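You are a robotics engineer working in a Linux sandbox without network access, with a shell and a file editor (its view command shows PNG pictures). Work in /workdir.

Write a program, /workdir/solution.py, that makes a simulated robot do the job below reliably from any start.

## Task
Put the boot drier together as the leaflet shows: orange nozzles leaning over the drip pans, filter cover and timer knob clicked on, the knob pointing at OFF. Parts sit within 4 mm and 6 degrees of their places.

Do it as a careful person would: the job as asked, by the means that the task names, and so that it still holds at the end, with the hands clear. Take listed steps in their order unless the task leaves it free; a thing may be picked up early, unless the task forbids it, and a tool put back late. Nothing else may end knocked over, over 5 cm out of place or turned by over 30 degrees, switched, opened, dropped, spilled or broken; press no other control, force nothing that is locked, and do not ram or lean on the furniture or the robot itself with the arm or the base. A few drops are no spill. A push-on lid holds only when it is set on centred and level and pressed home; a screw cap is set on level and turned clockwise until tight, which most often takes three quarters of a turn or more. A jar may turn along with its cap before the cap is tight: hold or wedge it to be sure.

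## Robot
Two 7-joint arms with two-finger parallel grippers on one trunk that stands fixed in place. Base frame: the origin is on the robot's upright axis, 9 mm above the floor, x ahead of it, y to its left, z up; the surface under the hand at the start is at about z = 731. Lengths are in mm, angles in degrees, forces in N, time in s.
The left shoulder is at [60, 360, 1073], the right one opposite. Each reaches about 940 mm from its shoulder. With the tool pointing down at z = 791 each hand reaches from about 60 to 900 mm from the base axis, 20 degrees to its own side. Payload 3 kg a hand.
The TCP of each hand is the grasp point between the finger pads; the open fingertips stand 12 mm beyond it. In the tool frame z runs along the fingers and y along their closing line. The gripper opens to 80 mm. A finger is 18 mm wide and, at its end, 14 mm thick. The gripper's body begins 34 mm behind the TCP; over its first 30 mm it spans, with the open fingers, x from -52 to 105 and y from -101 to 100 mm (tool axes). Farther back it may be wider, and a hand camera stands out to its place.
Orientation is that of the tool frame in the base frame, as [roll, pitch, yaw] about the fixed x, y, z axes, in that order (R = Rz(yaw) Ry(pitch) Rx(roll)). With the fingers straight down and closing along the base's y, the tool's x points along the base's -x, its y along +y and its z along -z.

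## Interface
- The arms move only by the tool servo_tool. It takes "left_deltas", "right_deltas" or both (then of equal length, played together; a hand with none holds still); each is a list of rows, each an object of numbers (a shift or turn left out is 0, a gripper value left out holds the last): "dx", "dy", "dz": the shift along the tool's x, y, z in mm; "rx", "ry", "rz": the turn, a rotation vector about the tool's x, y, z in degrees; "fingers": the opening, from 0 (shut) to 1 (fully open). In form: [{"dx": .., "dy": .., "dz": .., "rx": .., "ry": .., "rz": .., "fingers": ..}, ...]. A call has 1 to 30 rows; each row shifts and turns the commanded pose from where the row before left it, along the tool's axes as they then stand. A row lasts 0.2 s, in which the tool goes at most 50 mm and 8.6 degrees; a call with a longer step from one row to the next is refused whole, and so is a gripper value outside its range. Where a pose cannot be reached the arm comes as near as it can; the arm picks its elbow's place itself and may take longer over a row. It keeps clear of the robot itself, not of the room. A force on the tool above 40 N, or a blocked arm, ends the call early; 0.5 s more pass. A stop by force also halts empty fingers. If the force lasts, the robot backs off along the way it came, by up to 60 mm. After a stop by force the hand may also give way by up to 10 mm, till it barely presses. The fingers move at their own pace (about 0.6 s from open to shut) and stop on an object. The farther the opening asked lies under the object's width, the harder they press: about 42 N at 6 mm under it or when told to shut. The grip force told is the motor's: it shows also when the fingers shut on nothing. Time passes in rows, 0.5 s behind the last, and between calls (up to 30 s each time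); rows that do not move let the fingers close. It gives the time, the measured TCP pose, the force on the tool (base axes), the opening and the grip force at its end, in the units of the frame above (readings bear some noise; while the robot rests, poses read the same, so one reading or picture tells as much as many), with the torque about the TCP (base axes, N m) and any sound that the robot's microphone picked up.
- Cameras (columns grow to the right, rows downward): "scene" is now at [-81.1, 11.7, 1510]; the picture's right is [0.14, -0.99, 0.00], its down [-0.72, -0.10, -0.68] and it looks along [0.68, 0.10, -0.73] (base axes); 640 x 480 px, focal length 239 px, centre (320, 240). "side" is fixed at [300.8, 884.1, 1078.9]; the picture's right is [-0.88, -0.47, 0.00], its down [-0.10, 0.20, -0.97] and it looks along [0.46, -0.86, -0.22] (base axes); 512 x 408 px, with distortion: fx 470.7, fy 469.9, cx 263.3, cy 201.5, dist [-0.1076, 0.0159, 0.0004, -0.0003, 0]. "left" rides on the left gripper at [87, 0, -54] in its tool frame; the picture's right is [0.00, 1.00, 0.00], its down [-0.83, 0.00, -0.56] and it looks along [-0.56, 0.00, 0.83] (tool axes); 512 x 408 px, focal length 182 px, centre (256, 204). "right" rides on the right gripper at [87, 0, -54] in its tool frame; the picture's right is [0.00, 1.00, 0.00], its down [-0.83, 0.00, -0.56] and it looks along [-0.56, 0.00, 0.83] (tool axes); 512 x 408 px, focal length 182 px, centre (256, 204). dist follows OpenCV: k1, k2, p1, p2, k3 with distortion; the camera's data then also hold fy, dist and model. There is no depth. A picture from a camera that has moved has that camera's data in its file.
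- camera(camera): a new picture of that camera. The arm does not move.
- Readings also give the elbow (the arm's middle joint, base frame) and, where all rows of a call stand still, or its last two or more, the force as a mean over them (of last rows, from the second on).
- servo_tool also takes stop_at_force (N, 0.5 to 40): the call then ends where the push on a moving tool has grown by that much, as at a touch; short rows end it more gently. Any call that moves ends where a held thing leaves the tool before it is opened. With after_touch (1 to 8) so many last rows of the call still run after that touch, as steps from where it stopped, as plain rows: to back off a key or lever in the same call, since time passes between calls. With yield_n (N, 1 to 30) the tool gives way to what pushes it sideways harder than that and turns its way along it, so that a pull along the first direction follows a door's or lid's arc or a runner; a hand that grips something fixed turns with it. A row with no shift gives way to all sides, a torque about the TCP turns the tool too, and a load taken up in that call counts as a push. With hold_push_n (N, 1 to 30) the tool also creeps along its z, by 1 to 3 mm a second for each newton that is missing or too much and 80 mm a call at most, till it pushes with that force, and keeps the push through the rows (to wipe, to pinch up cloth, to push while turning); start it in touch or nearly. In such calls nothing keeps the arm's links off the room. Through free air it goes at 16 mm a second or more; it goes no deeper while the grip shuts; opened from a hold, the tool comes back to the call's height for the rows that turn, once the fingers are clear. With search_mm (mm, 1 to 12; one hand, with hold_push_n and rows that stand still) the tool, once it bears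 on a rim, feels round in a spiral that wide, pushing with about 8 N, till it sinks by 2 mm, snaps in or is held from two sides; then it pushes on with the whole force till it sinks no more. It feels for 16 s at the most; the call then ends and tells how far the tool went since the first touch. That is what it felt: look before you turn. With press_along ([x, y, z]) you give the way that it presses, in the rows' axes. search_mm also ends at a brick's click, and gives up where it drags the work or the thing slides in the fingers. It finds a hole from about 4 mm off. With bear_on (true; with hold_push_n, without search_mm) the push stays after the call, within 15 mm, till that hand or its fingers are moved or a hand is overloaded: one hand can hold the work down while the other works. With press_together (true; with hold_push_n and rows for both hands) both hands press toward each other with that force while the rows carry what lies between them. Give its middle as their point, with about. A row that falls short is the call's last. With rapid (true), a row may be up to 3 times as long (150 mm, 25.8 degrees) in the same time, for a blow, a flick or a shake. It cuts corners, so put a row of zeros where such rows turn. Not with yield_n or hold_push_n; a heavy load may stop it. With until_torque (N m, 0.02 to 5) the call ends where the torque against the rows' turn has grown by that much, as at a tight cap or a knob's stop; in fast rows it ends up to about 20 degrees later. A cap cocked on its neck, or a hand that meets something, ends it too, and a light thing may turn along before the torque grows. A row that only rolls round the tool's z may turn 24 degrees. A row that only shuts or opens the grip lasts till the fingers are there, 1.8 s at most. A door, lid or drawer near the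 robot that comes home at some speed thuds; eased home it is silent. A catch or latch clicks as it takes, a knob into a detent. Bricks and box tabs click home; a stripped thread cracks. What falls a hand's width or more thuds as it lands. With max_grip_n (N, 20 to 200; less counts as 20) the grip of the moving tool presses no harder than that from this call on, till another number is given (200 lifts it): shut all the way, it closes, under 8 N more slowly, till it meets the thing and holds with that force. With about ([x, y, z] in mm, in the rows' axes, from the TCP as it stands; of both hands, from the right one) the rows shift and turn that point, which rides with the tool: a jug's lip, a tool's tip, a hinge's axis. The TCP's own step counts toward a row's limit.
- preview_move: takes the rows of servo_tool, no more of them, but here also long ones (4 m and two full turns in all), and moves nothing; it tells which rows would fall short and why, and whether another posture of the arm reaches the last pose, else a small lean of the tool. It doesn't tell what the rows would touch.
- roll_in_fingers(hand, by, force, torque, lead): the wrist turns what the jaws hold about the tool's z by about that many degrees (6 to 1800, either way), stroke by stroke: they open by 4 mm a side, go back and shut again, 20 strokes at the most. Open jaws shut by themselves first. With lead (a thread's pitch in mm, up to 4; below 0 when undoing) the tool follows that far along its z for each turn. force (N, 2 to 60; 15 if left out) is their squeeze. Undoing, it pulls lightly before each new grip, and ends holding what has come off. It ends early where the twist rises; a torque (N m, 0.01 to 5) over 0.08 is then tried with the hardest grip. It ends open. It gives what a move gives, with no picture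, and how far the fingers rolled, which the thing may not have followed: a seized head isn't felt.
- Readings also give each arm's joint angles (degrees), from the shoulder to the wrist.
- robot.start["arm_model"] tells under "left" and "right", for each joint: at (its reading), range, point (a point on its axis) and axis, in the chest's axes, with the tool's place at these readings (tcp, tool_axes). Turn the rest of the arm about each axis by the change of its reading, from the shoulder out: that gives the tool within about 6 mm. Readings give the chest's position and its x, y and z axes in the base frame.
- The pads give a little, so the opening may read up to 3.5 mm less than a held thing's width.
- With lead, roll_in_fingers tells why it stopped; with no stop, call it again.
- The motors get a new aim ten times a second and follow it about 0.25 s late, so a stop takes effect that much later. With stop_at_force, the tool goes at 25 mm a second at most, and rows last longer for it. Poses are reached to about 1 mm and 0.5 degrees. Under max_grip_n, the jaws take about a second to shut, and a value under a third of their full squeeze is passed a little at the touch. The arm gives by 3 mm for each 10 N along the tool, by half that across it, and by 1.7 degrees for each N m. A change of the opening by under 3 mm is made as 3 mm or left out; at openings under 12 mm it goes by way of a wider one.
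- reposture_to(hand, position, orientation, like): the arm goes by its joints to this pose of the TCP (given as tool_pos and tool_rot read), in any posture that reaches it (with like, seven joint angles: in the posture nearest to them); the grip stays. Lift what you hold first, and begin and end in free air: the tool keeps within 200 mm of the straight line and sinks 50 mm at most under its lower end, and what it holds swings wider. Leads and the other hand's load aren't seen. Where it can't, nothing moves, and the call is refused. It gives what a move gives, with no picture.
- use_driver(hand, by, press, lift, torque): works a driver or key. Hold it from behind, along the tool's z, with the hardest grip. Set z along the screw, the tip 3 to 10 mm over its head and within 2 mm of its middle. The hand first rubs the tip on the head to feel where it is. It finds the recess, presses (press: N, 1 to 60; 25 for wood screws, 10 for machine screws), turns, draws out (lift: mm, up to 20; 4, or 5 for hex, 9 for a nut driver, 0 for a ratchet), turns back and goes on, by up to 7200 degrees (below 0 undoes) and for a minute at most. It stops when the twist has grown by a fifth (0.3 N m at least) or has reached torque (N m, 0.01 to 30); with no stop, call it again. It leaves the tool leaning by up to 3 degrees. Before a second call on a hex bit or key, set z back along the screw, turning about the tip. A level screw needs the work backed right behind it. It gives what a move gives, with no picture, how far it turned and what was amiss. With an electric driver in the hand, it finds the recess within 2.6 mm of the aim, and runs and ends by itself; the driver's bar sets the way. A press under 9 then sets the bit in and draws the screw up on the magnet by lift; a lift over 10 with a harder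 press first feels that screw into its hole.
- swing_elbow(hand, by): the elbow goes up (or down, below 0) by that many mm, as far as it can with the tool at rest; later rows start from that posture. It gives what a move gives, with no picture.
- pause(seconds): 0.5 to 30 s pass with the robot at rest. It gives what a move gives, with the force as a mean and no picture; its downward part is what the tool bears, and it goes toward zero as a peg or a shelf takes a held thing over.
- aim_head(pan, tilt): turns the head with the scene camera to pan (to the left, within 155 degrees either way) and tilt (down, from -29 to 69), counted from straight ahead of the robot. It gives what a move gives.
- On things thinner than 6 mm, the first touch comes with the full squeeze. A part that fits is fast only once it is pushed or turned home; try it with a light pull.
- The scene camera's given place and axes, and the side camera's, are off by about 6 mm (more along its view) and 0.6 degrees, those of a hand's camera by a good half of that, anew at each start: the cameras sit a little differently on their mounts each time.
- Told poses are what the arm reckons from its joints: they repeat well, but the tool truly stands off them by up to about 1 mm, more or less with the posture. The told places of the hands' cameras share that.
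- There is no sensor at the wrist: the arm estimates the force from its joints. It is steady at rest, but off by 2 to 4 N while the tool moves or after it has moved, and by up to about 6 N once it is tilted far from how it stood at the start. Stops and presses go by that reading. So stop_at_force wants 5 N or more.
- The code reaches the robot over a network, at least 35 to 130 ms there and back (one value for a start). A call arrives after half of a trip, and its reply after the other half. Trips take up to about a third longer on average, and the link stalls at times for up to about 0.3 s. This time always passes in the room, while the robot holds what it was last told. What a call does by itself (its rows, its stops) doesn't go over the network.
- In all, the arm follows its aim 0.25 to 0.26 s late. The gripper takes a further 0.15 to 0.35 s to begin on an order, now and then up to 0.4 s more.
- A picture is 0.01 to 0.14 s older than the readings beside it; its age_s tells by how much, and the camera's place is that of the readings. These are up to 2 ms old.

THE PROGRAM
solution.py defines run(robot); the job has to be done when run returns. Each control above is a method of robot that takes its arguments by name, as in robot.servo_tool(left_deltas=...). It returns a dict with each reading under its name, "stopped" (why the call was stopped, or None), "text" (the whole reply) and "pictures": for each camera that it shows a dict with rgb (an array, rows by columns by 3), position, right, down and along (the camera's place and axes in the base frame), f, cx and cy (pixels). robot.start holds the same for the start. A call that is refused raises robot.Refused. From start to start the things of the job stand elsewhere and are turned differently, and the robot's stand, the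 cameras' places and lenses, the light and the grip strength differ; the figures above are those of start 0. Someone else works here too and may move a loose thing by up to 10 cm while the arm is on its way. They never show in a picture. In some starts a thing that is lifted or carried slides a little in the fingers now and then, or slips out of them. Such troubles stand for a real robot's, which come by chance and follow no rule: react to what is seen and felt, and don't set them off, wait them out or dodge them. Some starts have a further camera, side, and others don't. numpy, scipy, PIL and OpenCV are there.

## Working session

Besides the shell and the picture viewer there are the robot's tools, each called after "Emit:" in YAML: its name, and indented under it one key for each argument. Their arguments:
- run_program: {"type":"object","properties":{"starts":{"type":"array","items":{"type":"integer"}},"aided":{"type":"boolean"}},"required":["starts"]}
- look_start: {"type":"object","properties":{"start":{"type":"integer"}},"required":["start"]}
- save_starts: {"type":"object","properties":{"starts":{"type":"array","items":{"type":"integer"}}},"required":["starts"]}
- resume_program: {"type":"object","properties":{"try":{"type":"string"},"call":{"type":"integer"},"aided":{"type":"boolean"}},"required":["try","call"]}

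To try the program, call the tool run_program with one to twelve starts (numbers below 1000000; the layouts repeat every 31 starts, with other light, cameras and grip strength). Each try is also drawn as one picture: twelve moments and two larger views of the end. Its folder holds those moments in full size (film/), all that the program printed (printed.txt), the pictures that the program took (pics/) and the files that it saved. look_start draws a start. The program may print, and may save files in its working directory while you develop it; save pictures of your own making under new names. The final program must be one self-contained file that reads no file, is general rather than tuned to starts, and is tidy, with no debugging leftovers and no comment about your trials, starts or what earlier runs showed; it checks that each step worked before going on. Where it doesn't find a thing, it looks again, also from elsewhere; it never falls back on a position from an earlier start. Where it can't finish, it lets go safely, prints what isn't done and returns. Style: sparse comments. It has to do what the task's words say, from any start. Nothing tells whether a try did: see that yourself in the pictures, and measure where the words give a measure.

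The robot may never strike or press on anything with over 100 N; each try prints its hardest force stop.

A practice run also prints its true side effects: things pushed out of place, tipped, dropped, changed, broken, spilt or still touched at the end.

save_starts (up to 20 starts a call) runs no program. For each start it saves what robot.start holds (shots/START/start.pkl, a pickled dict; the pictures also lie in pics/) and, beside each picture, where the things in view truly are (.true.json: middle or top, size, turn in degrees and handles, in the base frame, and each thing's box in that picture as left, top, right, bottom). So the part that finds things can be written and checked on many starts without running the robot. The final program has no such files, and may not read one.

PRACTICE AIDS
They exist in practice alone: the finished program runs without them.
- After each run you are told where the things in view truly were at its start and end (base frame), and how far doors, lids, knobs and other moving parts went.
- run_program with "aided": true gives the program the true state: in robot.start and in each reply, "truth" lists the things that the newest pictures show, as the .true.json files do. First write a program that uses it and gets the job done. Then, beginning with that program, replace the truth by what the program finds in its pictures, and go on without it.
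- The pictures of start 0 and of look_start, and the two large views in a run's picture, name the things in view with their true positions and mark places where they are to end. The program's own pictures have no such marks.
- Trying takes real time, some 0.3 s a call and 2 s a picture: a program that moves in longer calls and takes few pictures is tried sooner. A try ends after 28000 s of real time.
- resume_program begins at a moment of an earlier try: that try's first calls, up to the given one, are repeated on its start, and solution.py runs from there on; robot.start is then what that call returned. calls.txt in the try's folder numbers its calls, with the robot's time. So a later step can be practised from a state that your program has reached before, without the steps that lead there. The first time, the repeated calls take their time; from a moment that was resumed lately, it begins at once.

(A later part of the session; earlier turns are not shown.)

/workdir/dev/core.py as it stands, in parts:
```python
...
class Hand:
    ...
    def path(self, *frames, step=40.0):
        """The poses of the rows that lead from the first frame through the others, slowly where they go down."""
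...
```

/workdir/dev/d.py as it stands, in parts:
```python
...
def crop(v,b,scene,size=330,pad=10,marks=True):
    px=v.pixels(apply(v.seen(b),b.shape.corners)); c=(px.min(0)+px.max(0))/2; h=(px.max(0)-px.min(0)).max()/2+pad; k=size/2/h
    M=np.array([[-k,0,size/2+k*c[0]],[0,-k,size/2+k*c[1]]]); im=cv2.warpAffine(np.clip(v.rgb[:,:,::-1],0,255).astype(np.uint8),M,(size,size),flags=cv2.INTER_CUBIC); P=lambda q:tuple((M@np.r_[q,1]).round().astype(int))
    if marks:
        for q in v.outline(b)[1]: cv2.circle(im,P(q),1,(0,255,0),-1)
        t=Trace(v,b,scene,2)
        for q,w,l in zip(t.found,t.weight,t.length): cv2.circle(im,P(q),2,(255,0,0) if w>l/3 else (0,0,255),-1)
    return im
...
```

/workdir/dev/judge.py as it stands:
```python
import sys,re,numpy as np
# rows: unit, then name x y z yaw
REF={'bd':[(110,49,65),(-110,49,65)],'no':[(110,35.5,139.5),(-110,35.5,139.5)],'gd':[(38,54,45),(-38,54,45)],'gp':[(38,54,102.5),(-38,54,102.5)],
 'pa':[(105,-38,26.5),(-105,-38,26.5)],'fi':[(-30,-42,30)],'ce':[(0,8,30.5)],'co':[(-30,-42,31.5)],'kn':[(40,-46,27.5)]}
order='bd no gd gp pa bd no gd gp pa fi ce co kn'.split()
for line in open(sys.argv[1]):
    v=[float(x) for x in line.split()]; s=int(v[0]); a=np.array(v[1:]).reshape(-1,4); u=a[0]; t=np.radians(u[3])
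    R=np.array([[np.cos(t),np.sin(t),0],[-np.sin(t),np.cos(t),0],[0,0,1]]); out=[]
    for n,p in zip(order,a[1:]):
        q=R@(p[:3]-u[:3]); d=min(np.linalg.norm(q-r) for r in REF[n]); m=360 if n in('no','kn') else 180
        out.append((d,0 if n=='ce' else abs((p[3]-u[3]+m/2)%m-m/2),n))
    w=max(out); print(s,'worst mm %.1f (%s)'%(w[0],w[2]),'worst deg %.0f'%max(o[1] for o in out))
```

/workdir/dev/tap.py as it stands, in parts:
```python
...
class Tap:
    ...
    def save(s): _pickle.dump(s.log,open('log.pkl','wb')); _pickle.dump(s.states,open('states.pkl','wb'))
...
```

Emit:
run_program:
  starts: [536,537,538,539,540,541,542,543,544,545,546,547]

```text
start 536: the program ran to its end; ended at 847 s after 442 calls; force stops 0; side effects: none; picture: runs/048_start536/film.png
truly, at the start (base frame, mm): drier unit middle [710.0, 6.0, 776.0], turned -84.0 degrees; boot duct middle [624.0, 202.0, 788.0], turned -28.0 degrees; boot nozzle middle [883.0, 248.0, 786.0], turned -9.0 degrees; glove duct middle [688.0, 309.0, 768.0], turned -132.0 degrees; glove paddle middle [444.0, 243.0, 787.0], turned 16.0 degrees; drip pan middle [412.0, 106.0, 750.0], turned 95.0 degrees; boot duct middle [830.0, -168.0, 788.0], turned -172.0 degrees; boot nozzle middle [823.0, -265.0, 786.0], turned 53.0 degrees; glove duct middle [596.0, -160.0, 768.0], turned -131.0 degrees; glove paddle middle [535.0, -99.0, 787.0], turned -33.0 degrees; drip pan middle [390.0, -105.0, 750.0], turned -61.0 degrees; air filter middle [472.0, -23.0, 752.0], turned -149.0 degrees; cedar block middle [491.0, 70.0, 754.0], turned 35.0 degrees; filter cover middle [556.0, 22.0, 755.0], turned -85.0 degrees; timer knob middle [706.0, -224.0, 751.0], turned 20.0 degrees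; leaflet middle [1011.0, -292.0, 873.0], turned -90.0 degrees
truly, at the end (base frame, mm): drier unit middle [710.0, 6.0, 776.0], turned -84.0 degrees; boot duct middle [746.0, 120.0, 841.0], turned 96.0 degrees; boot nozzle middle [733.0, 119.0, 916.0], turned -84.0 degrees; glove duct middle [759.0, 49.0, 821.0], turned -84.0 degrees; glove paddle middle [759.0, 49.0, 879.0], turned 96.0 degrees; drip pan middle [660.0, 107.0, 803.0], turned 96.0 degrees; boot duct middle [770.0, -98.0, 841.0], turned -84.0 degrees; boot nozzle middle [756.0, -99.0, 916.0], turned -84.0 degrees; glove duct middle [768.0, -26.0, 821.0], turned 96.0 degrees; glove paddle middle [768.0, -26.0, 879.0], turned -84.0 degrees; drip pan middle [683.0, -103.0, 803.0], turned -84.0 degrees; air filter middle [665.0, 31.0, 807.0], turned 96.0 degrees; cedar block middle [718.0, 7.0, 807.0], turned -5.0 degrees; filter cover middle [665.0, 32.0, 808.0], turned -84.0 degrees; timer knob middle [668.0, -39.0, 804.0], turned -83.0 degrees; splash guard middle [747.0, -929.0, 752.0], turned -83.0 degrees
the filter cover left the fingers
the glove duct left the fingers

start 537: the program ran to its end; ended at 684 s after 379 calls; force stops 0; side effects: none; picture: runs/048_start537/film.png
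truly, at the start (base frame, mm): drier unit middle [654.0, 116.0, 767.0], turned -92.0 degrees; boot duct middle [813.0, 250.0, 779.0], turned -84.0 degrees; boot nozzle middle [556.0, 422.0, 776.0], turned -7.0 degrees; glove duct middle [788.0, 318.0, 759.0], turned 93.0 degrees; glove paddle middle [689.0, 371.0, 777.0], turned 131.0 degrees; drip pan middle [443.0, 338.0, 740.0], turned -173.0 degrees; boot duct middle [744.0, -134.0, 779.0], turned -80.0 degrees; boot nozzle middle [677.0, -71.0, 776.0], turned -82.0 degrees; glove duct middle [671.0, -299.0, 759.0], turned 176.0 degrees; glove paddle middle [508.0, -94.0, 777.0], turned -152.0 degrees; drip pan middle [364.0, 79.0, 740.0], turned -94.0 degrees; air filter middle [516.0, 262.0, 742.0], turned -80.0 degrees; cedar block middle [410.0, 174.0, 744.0], turned -130.0 degrees; filter cover middle [487.0, 89.0, 746.0], turned -157.0 degrees; timer knob middle [403.0, -6.0, 741.0], turned 56.0 degrees; leaflet middle [963.0, -177.0, 864.0], turned -92.0 degrees
truly, at the end (base frame, mm): drier unit middle [653.0, 116.0, 767.0], turned -92.0 degrees; boot duct middle [705.0, 224.0, 832.0], turned -92.0 degrees; boot nozzle middle [692.0, 224.0, 906.0], turned -91.0 degrees; glove duct middle [708.0, 151.0, 812.0], turned 87.0 degrees; glove paddle middle [706.0, 76.0, 869.0], turned 87.0 degrees; drip pan middle [620.0, 222.0, 793.0], turned -92.0 degrees; boot duct middle [696.0, 4.0, 832.0], turned -92.0 degrees; boot nozzle middle [682.0, 5.0, 906.0], turned -92.0 degrees; glove duct middle [705.0, 76.0, 812.0], turned 87.0 degrees; glove paddle middle [708.0, 151.0, 869.0], turned 87.0 degrees; drip pan middle [610.0, 13.0, 793.0], turned -92.0 degrees; air filter middle [612.0, 147.0, 798.0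], turned 88.0 degrees; cedar block middle [660.0, 116.0, 797.0], turned -92.0 degrees; filter cover middle [612.0, 148.0, 799.0], turned 88.0 degrees; timer knob middle [605.0, 78.0, 795.0], turned -92.0 degrees; splash guard middle [571.0, -844.0, 742.0], turned -90.0 degrees

start 538: the program ran to its end; ended at 774 s after 411 calls; force stops 0; side effects: none; picture: runs/048_start538/film.png
truly, at the start (base frame, mm): drier unit middle [680.0, 80.0, 781.0], turned -108.0 degrees; boot duct middle [862.0, 341.0, 793.0], turned -18.0 degrees; boot nozzle middle [758.0, 306.0, 790.0], turned -176.0 degrees; glove duct middle [619.0, 366.0, 773.0], turned -58.0 degrees; glove paddle middle [689.0, 411.0, 791.0], turned -141.0 degrees; drip pan middle [324.0, 188.0, 754.0], turned -120.0 degrees; boot duct middle [699.0, -144.0, 793.0], turned 132.0 degrees; boot nozzle middle [603.0, -299.0, 790.0], turned -72.0 degrees; glove duct middle [561.0, -226.0, 773.0], turned -61.0 degrees; glove paddle middle [780.0, -163.0, 791.0], turned -175.0 degrees; drip pan middle [514.0, -136.0, 754.0], turned 157.0 degrees; air filter middle [485.0, 148.0, 756.0], turned 35.0 degrees; cedar block middle [414.0, -135.0, 758.0], turned 71.0 degrees; filter cover middle [449.0, 58.0, 759.0], turned -3.0 degrees; timer knob middle [460.0, -212.0, 755.0], turned -129.0 degrees
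truly, at the end (base frame, mm): drier unit middle [678.0, 81.0, 781.0], turned -107.0 degrees; boot duct middle [755.0, 172.0, 846.0], turned -107.0 degrees; boot nozzle middle [742.0, 176.0, 920.0], turned -106.0 degrees; glove duct middle [741.0, 102.0, 826.0], turned -107.0 degrees; glove paddle middle [741.0, 102.0, 883.0], turned -106.0 degrees; drip pan middle [611.0, -9.0, 807.0], turned 73.0 degrees; boot duct middle [692.0, -38.0, 846.0], turned -107.0 degrees; boot nozzle middle [679.0, -34.0, 920.0], turned -107.0 degrees; glove duct middle [719.0, 29.0, 826.0], turned 73.0 degrees; glove paddle middle [719.0, 29.0, 883.0], turned -107.0 degrees; drip pan middle [672.0, 192.0, 807.0], turned -106.0 degrees; air filter middle [646.0, 122.0, 811.0], turned 73.0 degrees; cedar block middle [685.0, 79.0, 811.0], turned 104.0 degrees; filter cover middle [646.0, 122.0, 812.0], turned 73.0 degrees; timer knob middle [622.0, 56.0, 808.0], turned -107.0 degrees; splash guard middle [546.0, -881.0, 756.0], turned -92.0 degrees
the air filter isn't where it was

start 539: the program ran to its end; ended at 851 s after 448 calls; force stops 0; side effects: none; picture: runs/048_start539/film.png
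truly, at the start (base frame, mm): drier unit middle [816.0, 1.0, 780.0], turned -179.0 degrees; boot duct middle [717.0, 384.0, 792.0], turned 47.0 degrees; boot nozzle middle [681.0, 187.0, 790.0], turned 165.0 degrees; glove duct middle [547.0, 299.0, 772.0], turned -174.0 degrees; glove paddle middle [803.0, 278.0, 791.0], turned -32.0 degrees; drip pan middle [346.0, 99.0, 754.0], turned -148.0 degrees; boot duct middle [573.0, -344.0, 792.0], turned 76.0 degrees; boot nozzle middle [647.0, -251.0, 790.0], turned 131.0 degrees; glove duct middle [633.0, -115.0, 772.0], turned -69.0 degrees; glove paddle middle [533.0, -281.0, 791.0], turned -8.0 degrees; drip pan middle [524.0, -129.0, 754.0], turned 3.0 degrees; air filter middle [506.0, 112.0, 756.0], turned -73.0 degrees; cedar block middle [522.0, 10.0, 758.0], turned 1.0 degrees; filter cover middle [599.0, -39.0, 759.0], turned 42.0 degrees; timer knob middle [447.0, -138.0, 755.0], turned 89.0 degrees; leaflet middle [886.0, -387.0, 877.0], turned -106.0 degrees
truly, at the end (base frame, mm): drier unit middle [716.0, -8.0, 780.0], turned 175.0 degrees; boot duct middle [602.0, -46.0, 845.0], turned 175.0 degrees; boot nozzle middle [822.0, -51.0, 920.0], turned 175.0 degrees; glove duct middle [673.0, -58.0, 825.0], turned 175.0 degrees; glove paddle middle [673.0, -58.0, 883.0], turned 175.0 degrees; drip pan middle [823.0, 22.0, 807.0], turned -5.0 degrees; boot duct middle [822.0, -65.0, 845.0], turned -5.0 degrees; boot nozzle middle [603.0, -33.0, 920.0], turned 176.0 degrees; glove duct middle [749.0, -65.0, 825.0], turned 175.0 degrees; glove paddle middle [749.0, -64.0, 883.0], turned 175.0 degrees; drip pan middle [615.0, 38.0, 807.0], turned -5.0 degrees; air filter middle [749.0, 32.0, 811.0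], turned 175.0 degrees; cedar block middle [715.0, -16.0, 811.0], turned -90.0 degrees; filter cover middle [749.0, 32.0, 812.0], turned 175.0 degrees; timer knob middle [680.0, 41.0, 808.0], turned 177.0 degrees; splash guard middle [523.0, -940.0, 756.0], turned -94.0 degrees

start 540: the program ran to its end; ended at 800 s after 413 calls; force stops 0; side effects: none; picture: runs/048_start540/film.png
truly, at the start (base frame, mm): drier unit middle [644.0, 141.0, 782.0], turned -92.0 degrees; boot duct middle [574.0, 367.0, 794.0], turned -80.0 degrees; boot nozzle middle [783.0, 444.0, 791.0], turned -23.0 degrees; glove duct middle [573.0, -57.0, 774.0], turned -25.0 degrees; glove paddle middle [418.0, 156.0, 792.0], turned -3.0 degrees; drip pan middle [461.0, 406.0, 755.0], turned -22.0 degrees; boot duct middle [562.0, -169.0, 794.0], turned -150.0 degrees; boot nozzle middle [739.0, -135.0, 791.0], turned -133.0 degrees; glove duct middle [763.0, -50.0, 774.0], turned -8.0 degrees; glove paddle middle [517.0, -277.0, 792.0], turned 36.0 degrees; drip pan middle [466.0, -48.0, 755.0], turned -63.0 degrees; air filter middle [405.0, 305.0, 757.0], turned 24.0 degrees; cedar block middle [630.0, -221.0, 759.0], turned 22.0 degrees; filter cover middle [496.0, 172.0, 760.0], turned 166.0 degrees; timer knob middle [664.0, -54.0, 756.0], turned 42.0 degrees
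truly, at the end (base frame, mm): drier unit middle [643.0, 141.0, 782.0], turned -92.0 degrees; boot duct middle [696.0, 249.0, 847.0], turned 87.0 degrees; boot nozzle middle [683.0, 249.0, 921.0], turned -92.0 degrees; glove duct middle [699.0, 177.0, 827.0], turned 88.0 degrees; glove paddle middle [700.0, 177.0, 884.0], turned 88.0 degrees; drip pan middle [610.0, 248.0, 808.0], turned -92.0 degrees; boot duct middle [687.0, 29.0, 847.0], turned 88.0 degrees; boot nozzle middle [674.0, 30.0, 921.0], turned -92.0 degrees; glove duct middle [696.0, 100.0, 827.0], turned -92.0 degrees; glove paddle middle [696.0, 100.0, 884.0], turned 88.0 degrees; drip pan middle [601.0, 38.0, 808.0], turned -92.0 degrees; air filter middle [603.0, 173.0, 810.0], turned -92.0 degrees; cedar block middle [652.0, 141.0, 812.0], turned -155.0 degrees; filter cover middle [603.0, 173.0, 813.0], turned 88.0 degrees; timer knob middle [596.0, 103.0, 809.0], turned -93.0 degrees; splash guard middle [591.0, -826.0, 757.0], turned -88.0 degrees
the filter cover isn't where it was
things have changed round the timer knob

start 541: the program ran to its end; ended at 912 s after 472 calls; force stops 0; side effects: none; picture: runs/048_start541/film.png
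truly, at the start (base frame, mm): drier unit middle [813.0, -54.0, 774.0], turned 8.0 degrees; boot duct middle [470.0, 9.0, 786.0], turned -86.0 degrees; boot nozzle middle [788.0, 191.0, 783.0], turned 43.0 degrees; glove duct middle [700.0, 230.0, 766.0], turned -18.0 degrees; glove paddle middle [511.0, 186.0, 784.0], turned -148.0 degrees; drip pan middle [681.0, 117.0, 747.0], turned -80.0 degrees; boot duct middle [710.0, -257.0, 786.0], turned -3.0 degrees; boot nozzle middle [633.0, -411.0, 783.0], turned -76.0 degrees; glove duct middle [780.0, -294.0, 766.0], turned -31.0 degrees; glove paddle middle [759.0, -344.0, 784.0], turned 2.0 degrees; drip pan middle [392.0, -242.0, 747.0], turned -64.0 degrees; air filter middle [608.0, -17.0, 749.0], turned 151.0 degrees; cedar block middle [593.0, -226.0, 751.0], turned 60.0 degrees; filter cover middle [523.0, -186.0, 752.0], turned 52.0 degrees; timer knob middle [570.0, -511.0, 748.0], turned -121.0 degrees
truly, at the end (base frame, mm): drier unit middle [754.0, -46.0, 774.0], turned 9.0 degrees; boot duct middle [855.0, 19.0, 839.0], turned 9.0 degrees; boot nozzle middle [640.0, -29.0, 913.0], turned 9.0 degrees; glove duct middle [782.0, 14.0, 819.0], turned -170.0 degrees; glove paddle middle [782.0, 14.0, 876.0], turned 10.0 degrees; drip pan middle [656.0, -99.0, 800.0], turned 9.0 degrees; boot duct middle [638.0, -16.0, 839.0], turned -171.0 degrees; boot nozzle middle [857.0, 6.0, 913.0], turned 9.0 degrees; glove duct middle [708.0, 2.0, 819.0], turned -171.0 degrees; glove paddle middle [709.0, 2.0, 876.0], turned 9.0 degrees; drip pan middle [863.0, -67.0, 800.0], turned -171.0 degrees; air filter middle [731.0, -92.0, 804.0], turned -171.0 degrees; cedar block middle [753.0, -38.0, 804.0],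 turned 120.0 degrees; filter cover middle [731.0, -92.0, 805.0], turned -171.0 degrees; timer knob middle [801.0, -84.0, 801.0], turned 9.0 degrees
the glove duct is held across its corners

start 542: the program ran to its end; ended at 848 s after 435 calls; force stops 0; side effects: none; picture: runs/048_start542/film.png
truly, at the start (base frame, mm): drier unit middle [730.0, 46.0, 768.0], turned -93.0 degrees; boot duct middle [935.0, 94.0, 780.0], turned -59.0 degrees; boot nozzle middle [709.0, 369.0, 777.0], turned -21.0 degrees; glove duct middle [716.0, 248.0, 760.0], turned -89.0 degrees; glove paddle middle [891.0, 212.0, 778.0], turned -157.0 degrees; drip pan middle [555.0, 269.0, 741.0], turned 70.0 degrees; boot duct middle [821.0, -251.0, 780.0], turned -100.0 degrees; boot nozzle middle [869.0, -151.0, 777.0], turned -172.0 degrees; glove duct middle [786.0, -186.0, 760.0], turned 59.0 degrees; glove paddle middle [597.0, -192.0, 778.0], turned 107.0 degrees; drip pan middle [706.0, -207.0, 741.0], turned -9.0 degrees; air filter middle [482.0, 142.0, 743.0], turned 5.0 degrees; cedar block middle [546.0, -145.0, 745.0], turned 172.0 degrees; filter cover middle [557.0, 114.0, 746.0], turned -96.0 degrees; timer knob middle [617.0, -301.0, 742.0], turned 147.0 degrees
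truly, at the end (base frame, mm): drier unit middle [730.0, 46.0, 768.0], turned -93.0 degrees; boot duct middle [782.0, 153.0, 833.0], turned 87.0 degrees; boot nozzle middle [768.0, 154.0, 907.0], turned -93.0 degrees; glove duct middle [785.0, 81.0, 813.0], turned -93.0 degrees; glove paddle middle [786.0, 81.0, 870.0], turned 87.0 degrees; drip pan middle [697.0, 153.0, 794.0], turned -92.0 degrees; boot duct middle [772.0, -66.0, 833.0], turned -93.0 degrees; boot nozzle middle [758.0, -65.0, 907.0], turned -93.0 degrees; glove duct middle [782.0, 5.0, 813.0], turned 87.0 degrees; glove paddle middle [783.0, 4.0, 870.0], turned 87.0 degrees; drip pan middle [687.0, -57.0, 794.0], turned 88.0 degrees; air filter middle [689.0, 77.0, 797.0], turned 88.0 degrees; cedar block middle [738.0, 45.0, 798.0], turned 180.0 degrees; filter cover middle [689.0, 78.0, 799.0], turned -93.0 degrees; timer knob middle [682.0, 8.0, 795.0], turned -92.0 degrees; splash guard middle [596.0, -846.0, 743.0], turned -94.0 degrees
the boot duct is held across its corners

start 543: the program ran to its end; ended at 733 s after 407 calls; force stops 0; side effects: none; picture: runs/048_start543/film.png
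truly, at the start (base frame, mm): drier unit middle [752.0, 51.0, 785.0], turned -87.0 degrees; boot duct middle [407.0, 237.0, 797.0], turned -4.0 degrees; boot nozzle middle [906.0, 213.0, 794.0], turned -128.0 degrees; glove duct middle [487.0, 224.0, 777.0], turned -5.0 degrees; glove paddle middle [560.0, 426.0, 795.0], turned 31.0 degrees; drip pan middle [616.0, 270.0, 758.0], turned 31.0 degrees; boot duct middle [608.0, -143.0, 797.0], turned 18.0 degrees; boot nozzle middle [691.0, -312.0, 794.0], turned 31.0 degrees; glove duct middle [476.0, 10.0, 777.0], turned 133.0 degrees; glove paddle middle [780.0, -186.0, 795.0], turned 140.0 degrees; drip pan middle [428.0, -70.0, 758.0], turned 26.0 degrees; air filter middle [587.0, 119.0, 760.0], turned -7.0 degrees; cedar block middle [472.0, 84.0, 762.0], turned -51.0 degrees; filter cover middle [610.0, 40.0, 763.0], turned 54.0 degrees; timer knob middle [487.0, -216.0, 759.0], turned -99.0 degrees
truly, at the end (base frame, mm): drier unit middle [752.0, 51.0, 785.0], turned -87.0 degrees; boot duct middle [794.0, 163.0, 850.0], turned 93.0 degrees; boot nozzle middle [780.0, 162.0, 924.0], turned -87.0 degrees; glove duct middle [804.0, 92.0, 830.0], turned 92.0 degrees; glove paddle middle [804.0, 92.0, 887.0], turned 92.0 degrees; drip pan middle [719.0, -56.0, 811.0], turned 94.0 degrees; boot duct middle [805.0, -56.0, 850.0], turned -87.0 degrees; boot nozzle middle [791.0, -57.0, 924.0], turned -87.0 degrees; glove duct middle [808.0, 16.0, 830.0], turned -87.0 degrees; glove paddle middle [808.0, 15.0, 887.0], turned 93.0 degrees; drip pan middle [709.0, 154.0, 811.0], turned 93.0 degrees; air filter middle [708.0, 79.0, 815.0], turned -86.0 degrees; cedar block middle [760.0, 51.0, 815.0], turned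 14.0 degrees; filter cover middle [708.0, 79.0, 816.0], turned 93.0 degrees; timer knob middle [708.0, 8.0, 812.0], turned -88.0 degrees; splash guard middle [674.0, -877.0, 760.0], turned -86.0 degrees

start 544: the program ran to its end; ended at 651 s after 392 calls; force stops 0; side effects: none; picture: runs/048_start544/film.png
truly, at the start (base frame, mm): drier unit middle [689.0, 422.0, 772.0], turned -79.0 degrees; boot duct middle [870.0, 591.0, 784.0], turned 176.0 degrees; boot nozzle middle [590.0, 682.0, 782.0], turned 180.0 degrees; glove duct middle [522.0, 276.0, 764.0], turned 141.0 degrees; glove paddle middle [390.0, 416.0, 783.0], turned 143.0 degrees; drip pan middle [394.0, 583.0, 746.0], turned -156.0 degrees; boot duct middle [898.0, 150.0, 784.0], turned -100.0 degrees; boot nozzle middle [787.0, 217.0, 782.0], turned -8.0 degrees; glove duct middle [707.0, 190.0, 764.0], turned 109.0 degrees; glove paddle middle [850.0, 352.0, 783.0], turned 159.0 degrees; drip pan middle [614.0, 186.0, 746.0], turned 92.0 degrees; air filter middle [508.0, 580.0, 748.0], turned 65.0 degrees; cedar block middle [662.0, 39.0, 750.0], turned 145.0 degrees; filter cover middle [538.0, 447.0, 751.0], turned 168.0 degrees; timer knob middle [458.0, 172.0, 747.0], turned -2.0 degrees
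truly, at the end (base frame, mm): drier unit middle [689.0, 422.0, 772.0], turned -79.0 degrees; boot duct middle [716.0, 539.0, 837.0], turned 100.0 degrees; boot nozzle middle [702.0, 537.0, 912.0], turned -80.0 degrees; glove duct middle [750.0, 395.0, 817.0], turned -78.0 degrees; glove paddle middle [735.0, 470.0, 875.0], turned -79.0 degrees; drip pan middle [632.0, 519.0, 799.0], turned 101.0 degrees; boot duct middle [758.0, 323.0, 837.0], turned -79.0 degrees; boot nozzle middle [744.0, 320.0, 912.0], turned -79.0 degrees; glove duct middle [735.0, 470.0, 817.0], turned 101.0 degrees; glove paddle middle [750.0, 396.0, 875.0], turned 102.0 degrees; drip pan middle [673.0, 311.0, 799.0], turned -79.0 degrees; air filter middle [642.0, 444.0, 803.0], turned -79.0 degrees; cedar block middle [698.0, 423.0, 803.0], turned 131.0 degrees; filter cover middle [643.0, 444.0, 804.0], turned 101.0 degrees; timer knob middle [652.0, 374.0, 800.0], turned -79.0 degrees; pot stand middle [804.0, -666.0, 772.0], turned -79.0 degrees

start 545: the program ran to its end; ended at 1005 s after 538 calls; force stops 0; side effects: none; picture: runs/048_start545/film.png
truly, at the start (base frame, mm): drier unit middle [818.0, -42.0, 777.0], turned -177.0 degrees; boot duct middle [579.0, 103.0, 789.0], turned 110.0 degrees; boot nozzle middle [749.0, 148.0, 786.0], turned -96.0 degrees; glove duct middle [662.0, 257.0, 769.0], turned 9.0 degrees; glove paddle middle [667.0, 329.0, 787.0], turned -29.0 degrees; drip pan middle [469.0, 113.0, 750.0], turned 46.0 degrees; boot duct middle [423.0, -299.0, 789.0], turned -75.0 degrees; boot nozzle middle [694.0, -388.0, 786.0], turned 128.0 degrees; glove duct middle [491.0, -161.0, 769.0], turned 173.0 degrees; glove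 paddle middle [484.0, -358.0, 787.0], turned 107.0 degrees; drip pan middle [596.0, -243.0, 750.0], turned -145.0 degrees; air filter middle [487.0, -91.0, 752.0], turned -139.0 degrees; cedar block middle [768.0, -207.0, 754.0], turned -40.0 degrees; filter cover middle [576.0, -116.0, 755.0], turned -13.0 degrees; timer knob middle [618.0, -388.0, 751.0], turned -91.0 degrees
truly, at the end (base frame, mm): drier unit middle [729.0, -36.0, 777.0], turned 178.0 degrees; boot duct middle [837.0, -88.0, 842.0], turned -2.0 degrees; boot nozzle middle [618.0, -67.0, 916.0], turned 180.0 degrees; glove duct middle [689.0, -89.0, 822.0], turned 178.0 degrees; glove paddle middle [689.0, -89.0, 879.0], turned 178.0 degrees; drip pan middle [626.0, 5.0, 803.0], turned -2.0 degrees; boot duct middle [618.0, -81.0, 842.0], turned -1.0 degrees; boot nozzle middle [838.0, -74.0, 916.0], turned 178.0 degrees; glove duct middle [765.0, -92.0, 822.0], turned 179.0 degrees; glove paddle middle [765.0, -91.0, 879.0], turned -1.0 degrees; drip pan middle [836.0, -1.0, 803.0], turned -2.0 degrees; air filter middle [761.0, 5.0, 806.0], turned 178.0 degrees; cedar block middle [730.0, -44.0, 807.0], turned -77.0 degrees; filter cover middle [761.0, 5.0, 808.0], turned -2.0 degrees; timer knob middle [691.0, 11.0, 804.0], turned 178.0 degrees; splash guard middle [549.0, -984.0, 752.0], turned -93.0 degrees
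the boot nozzle left the fingers

start 546: the program ran to its end; ended at 972 s after 521 calls; force stops 0; side effects: none; picture: runs/048_start546/film.png
truly, at the start (base frame, mm): drier unit middle [718.0, 128.0, 785.0], turned -93.0 degrees; boot duct middle [767.0, 325.0, 797.0], turned -57.0 degrees; boot nozzle middle [786.0, 409.0, 795.0], turned -4.0 degrees; glove duct middle [877.0, 311.0, 777.0], turned 45.0 degrees; glove paddle middle [505.0, 244.0, 796.0], turned 165.0 degrees; drip pan middle [460.0, 358.0, 759.0], turned -32.0 degrees; boot duct middle [658.0, -148.0, 797.0], turned -103.0 degrees; boot nozzle middle [748.0, -155.0, 795.0], turned 94.0 degrees; glove duct middle [873.0, 72.0, 777.0], turned 52.0 degrees; glove paddle middle [662.0, -272.0, 796.0], turned 70.0 degrees; drip pan middle [557.0, -31.0, 759.0], turned 125.0 degrees; air filter middle [567.0, 171.0, 761.0], turned -50.0 degrees; cedar block middle [426.0, -192.0, 763.0], turned -128.0 degrees; filter cover middle [562.0, 58.0, 764.0], turned -96.0 degrees; timer knob middle [530.0, -115.0, 760.0], turned -84.0 degrees
truly, at the end (base frame, mm): drier unit middle [718.0, 128.0, 785.0], turned -93.0 degrees; boot duct middle [773.0, 236.0, 850.0], turned -93.0 degrees; boot nozzle middle [760.0, 236.0, 925.0], turned -94.0 degrees; glove duct middle [775.0, 163.0, 830.0], turned -94.0 degrees; glove paddle middle [775.0, 163.0, 888.0], turned 86.0 degrees; drip pan middle [687.0, 236.0, 812.0], turned -93.0 degrees; boot duct middle [759.0, 16.0, 850.0], turned -93.0 degrees; boot nozzle middle [746.0, 17.0, 925.0], turned -93.0 degrees; glove duct middle [770.0, 87.0, 830.0], turned -93.0 degrees; glove paddle middle [771.0, 87.0, 888.0],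 turned -93.0 degrees; drip pan middle [673.0, 25.0, 812.0], turned 87.0 degrees; air filter middle [678.0, 161.0, 815.0], turned 87.0 degrees; cedar block middle [726.0, 128.0, 816.0], turned -23.0 degrees; filter cover middle [678.0, 161.0, 817.0], turned -93.0 degrees; timer knob middle [670.0, 91.0, 813.0], turned -94.0 degrees; splash guard middle [570.0, -835.0, 761.0], turned -94.0 degrees
the air filter left the fingers
things have changed round the air filter
the air filter doesn't sit as it should
the cedar block isn't where it was

start 547: the program ran to its end; ended at 855 s after 463 calls; force stops 0; side effects: none; picture: runs/048_start547/film.png
truly, at the start (base frame, mm): drier unit middle [668.0, 86.0, 775.0], turned -83.0 degrees; boot duct middle [841.0, 382.0, 787.0], turned 106.0 degrees; boot nozzle middle [630.0, 493.0, 785.0], turned 179.0 degrees; glove duct middle [471.0, 256.0, 767.0], turned -51.0 degrees; glove paddle middle [623.0, 372.0, 786.0], turned 39.0 degrees; drip pan middle [544.0, 301.0, 749.0], turned 93.0 degrees; boot duct middle [843.0, 178.0, 787.0], turned 153.0 degrees; boot nozzle middle [630.0, -141.0, 785.0], turned -74.0 degrees; glove duct middle [515.0, 27.0, 767.0], turned 102.0 degrees; glove paddle middle [689.0, -328.0, 786.0], turned -29.0 degrees; drip pan middle [492.0, -56.0, 749.0], turned -13.0 degrees; air filter middle [627.0, 292.0, 751.0], turned -64.0 degrees; cedar block middle [767.0, -109.0, 753.0], turned -77.0 degrees; filter cover middle [445.0, 156.0, 754.0], turned 20.0 degrees; timer knob middle [538.0, -206.0, 750.0], turned -110.0 degrees
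truly, at the end (base frame, mm): drier unit middle [668.0, 86.0, 775.0], turned -84.0 degrees; boot duct middle [727.0, -18.0, 840.0], turned 96.0 degrees; boot nozzle middle [690.0, 199.0, 915.0], turned -84.0 degrees; glove duct middle [726.0, 54.0, 820.0], turned -84.0 degrees; glove paddle middle [726.0, 54.0, 878.0], turned 97.0 degrees; drip pan middle [618.0, 187.0, 802.0], turned 97.0 degrees; boot duct middle [703.0, 201.0, 840.0], turned 96.0 degrees; boot nozzle middle [714.0, -20.0, 915.0], turned -84.0 degrees; glove duct middle [717.0, 130.0, 820.0], turned -83.0 degrees; glove paddle middle [717.0, 131.0, 878.0], turned -83.0 degrees; drip pan middle [641.0, -23.0, 802.0], turned -83.0 degrees; cedar block middle [676.0, 87.0, 806.0], turned -175.0 degrees; filter cover middle [623.0, 111.0, 807.0], turned 96.0 degrees; timer knob middle [626.0, 41.0, 803.0], turned -84.0 degrees; splash guard middle [669.0, -818.0, 751.0], turned -86.0 degrees; pot stand middle [661.0, -979.0, 775.0], turned -86.0 degrees
the glove paddle left the fingers
```

```bash
cd /workdir && cat > /tmp/e48.txt <<'EOF'
536 710 6 776 -84 746 120 841 96 733 119 916 -84 759 49 821 -84 759 49 879 96 660 107 803 96 770 -98 841 -84 756 -99 916 -84 768 -26 821 96 768 -26 879 -84 683 -103 803 -84 665 31 807 96 718 7 807 -5 665 32 808 -84 668 -39 804 -83
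537 653 116 767 -92 705 224 832 -92 692 224 906 -91 708 151 812 87 706 76 869 87 620 222 793 -92 696 4 832 -92 682 5 906 -92 705 76 812 87 708 151 869 87 610 13 793 -92 612 147 798 88 660 116 797 -92 612 148 799 88 605 78 795 -92
538 678 81 781 -107 755 172 846 -107 742 176 920 -106 741 102 826 -107 741 102 883 -106 611 -9 807 73 692 -38 846 -107 679 -34 920 -107 719 29 826 73 719 29 883 -107 672 192 807 -106 646 122 811 73 685 79 811 104 646 122 812 73 622 56 808 -107
539 716 -8 780 175 602 -46 845 175 822 -51 920 175 673 -58 825 175 673 -58 883 175 823 22 807 -5 822 -65 845 -5 603 -33 920 176 749 -65 825 175 749 -64 883 175 615 38 807 -5 749 32 811 175 715 -16 811 -90 749 32 812 175 680 41 808 177
540 643 141 782 -92 696 249 847 87 683 249 921 -92 699 177 827 88 700 177 884 88 610 248 808 -92 687 29 847 88 674 30 921 -92 696 100 827 -92 696 100 884 88 601 38 808 -92 603 173 810 -92 652 141 812 -155 603 173 813 88 596 103 809 -93
541 754 -46 774 9 855 19 839 9 640 -29 913 9 782 14 819 -170 782 14 876 10 656 -99 800 9 638 -16 839 -171 857 6 913 9 708 2 819 -171 709 2 876 9 863 -67 800 -171 731 -92 804 -171 753 -38 804 120 731 -92 805 -171 801 -84 801 9
542 730 46 768 -93 782 153 833 87 768 154 907 -93 785 81 813 -93 786 81 870 87 697 153 794 -92 772 -66 833 -93 758 -65 907 -93 782 5 813 87 783 4 870 87 687 -57 794 88 689 77 797 88 738 45 798 180 689 78 799 -93 682 8 795 -92
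543 752 51 785 -87 794 163 850 93 780 162 924 -87 804 92 830 92 804 92 887 92 719 -56 811 94 805 -56 850 -87 791 -57 924 -87 808 16 830 -87 808 15 887 93 709 154 811 93 708 79 815 -86 760 51 815 14 708 79 816 93 708 8 812 -88
544 689 422 772 -79 716 539 837 100 702 537 912 -80 750 395 817 -78 735 470 875 -79 632 519 799 101 758 323 837 -79 744 320 912 -79 735 470 817 101 750 396 875 102 673 311 799 -79 642 444 803 -79 698 423 803 131 643 444 804 101 652 374 800 -79
545 729 -36 777 178 837 -88 842 -2 618 -67 916 180 689 -89 822 178 689 -89 879 178 626 5 803 -2 618 -81 842 -1 838 -74 916 178 765 -92 822 179 765 -91 879 -1 836 -1 803 -2 761 5 806 178 730 -44 807 -77 761 5 808 -2 691 11 804 178
546 718 128 785 -93 773 236 850 -93 760 236 925 -94 775 163 830 -94 775 163 888 86 687 236 812 -93 759 16 850 -93 746 17 925 -93 770 87 830 -93 771 87 888 -93 673 25 812 87 678 161 815 87 726 128 816 -23 678 161 817 -93 670 91 813 -94
547 668 86 775 -84 727 -18 840 96 690 199 915 -84 726 54 820 -84 726 54 878 97 618 187 802 97 703 201 840 96 714 -20 915 -84 717 130 820 -83 717 131 878 -83 641 -23 802 -83 nan nan nan nan 676 87 806 -175 623 111 807 96 626 41 803 -84
EOF
sed -i 's/        q=R@/        if np.isnan(p[0]): print(s,n,"not listed"); continue\n        q=R@/' dev/judge.py; python dev/judge.py /tmp/e48.txt
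python - <<'EOF'
import glob,os
from PIL import Image, ImageDraw
fs=sorted(glob.glob('runs/048_start547/pics/*.png'))
fs=[f for f in fs if not os.path.basename(f).startswith('000')][8:20]
W=Image.new('RGB',(4*360,3*270))
for i,f in enumerate(fs):
    im=Image.open(f).convert('RGB').crop((106,70,406,295)).resize((360,270),Image.LANCZOS)
    ImageDraw.Draw(im).text((4,4),os.path.basename(f),fill='red')
    W.paste(im,(i%4*360,i//4*270))
W.save('pics/f547.png')
EOF
```

```text
536 worst mm 1.4 (pa) worst deg 1
537 worst mm 2.7 (no) worst deg 1
538 worst mm 2.2 (no) worst deg 1
539 worst mm 2.1 (no) worst deg 2
540 worst mm 2.3 (fi) worst deg 1
541 worst mm 1.4 (gp) worst deg 1
542 worst mm 3.2 (no) worst deg 1
543 worst mm 2.3 (no) worst deg 1
544 worst mm 1.5 (pa) worst deg 1
545 worst mm 1.4 (no) worst deg 2
546 worst mm 2.2 (bd) worst deg 1
547 fi not listed
547 worst mm 2.3 (bd) worst deg 1
```

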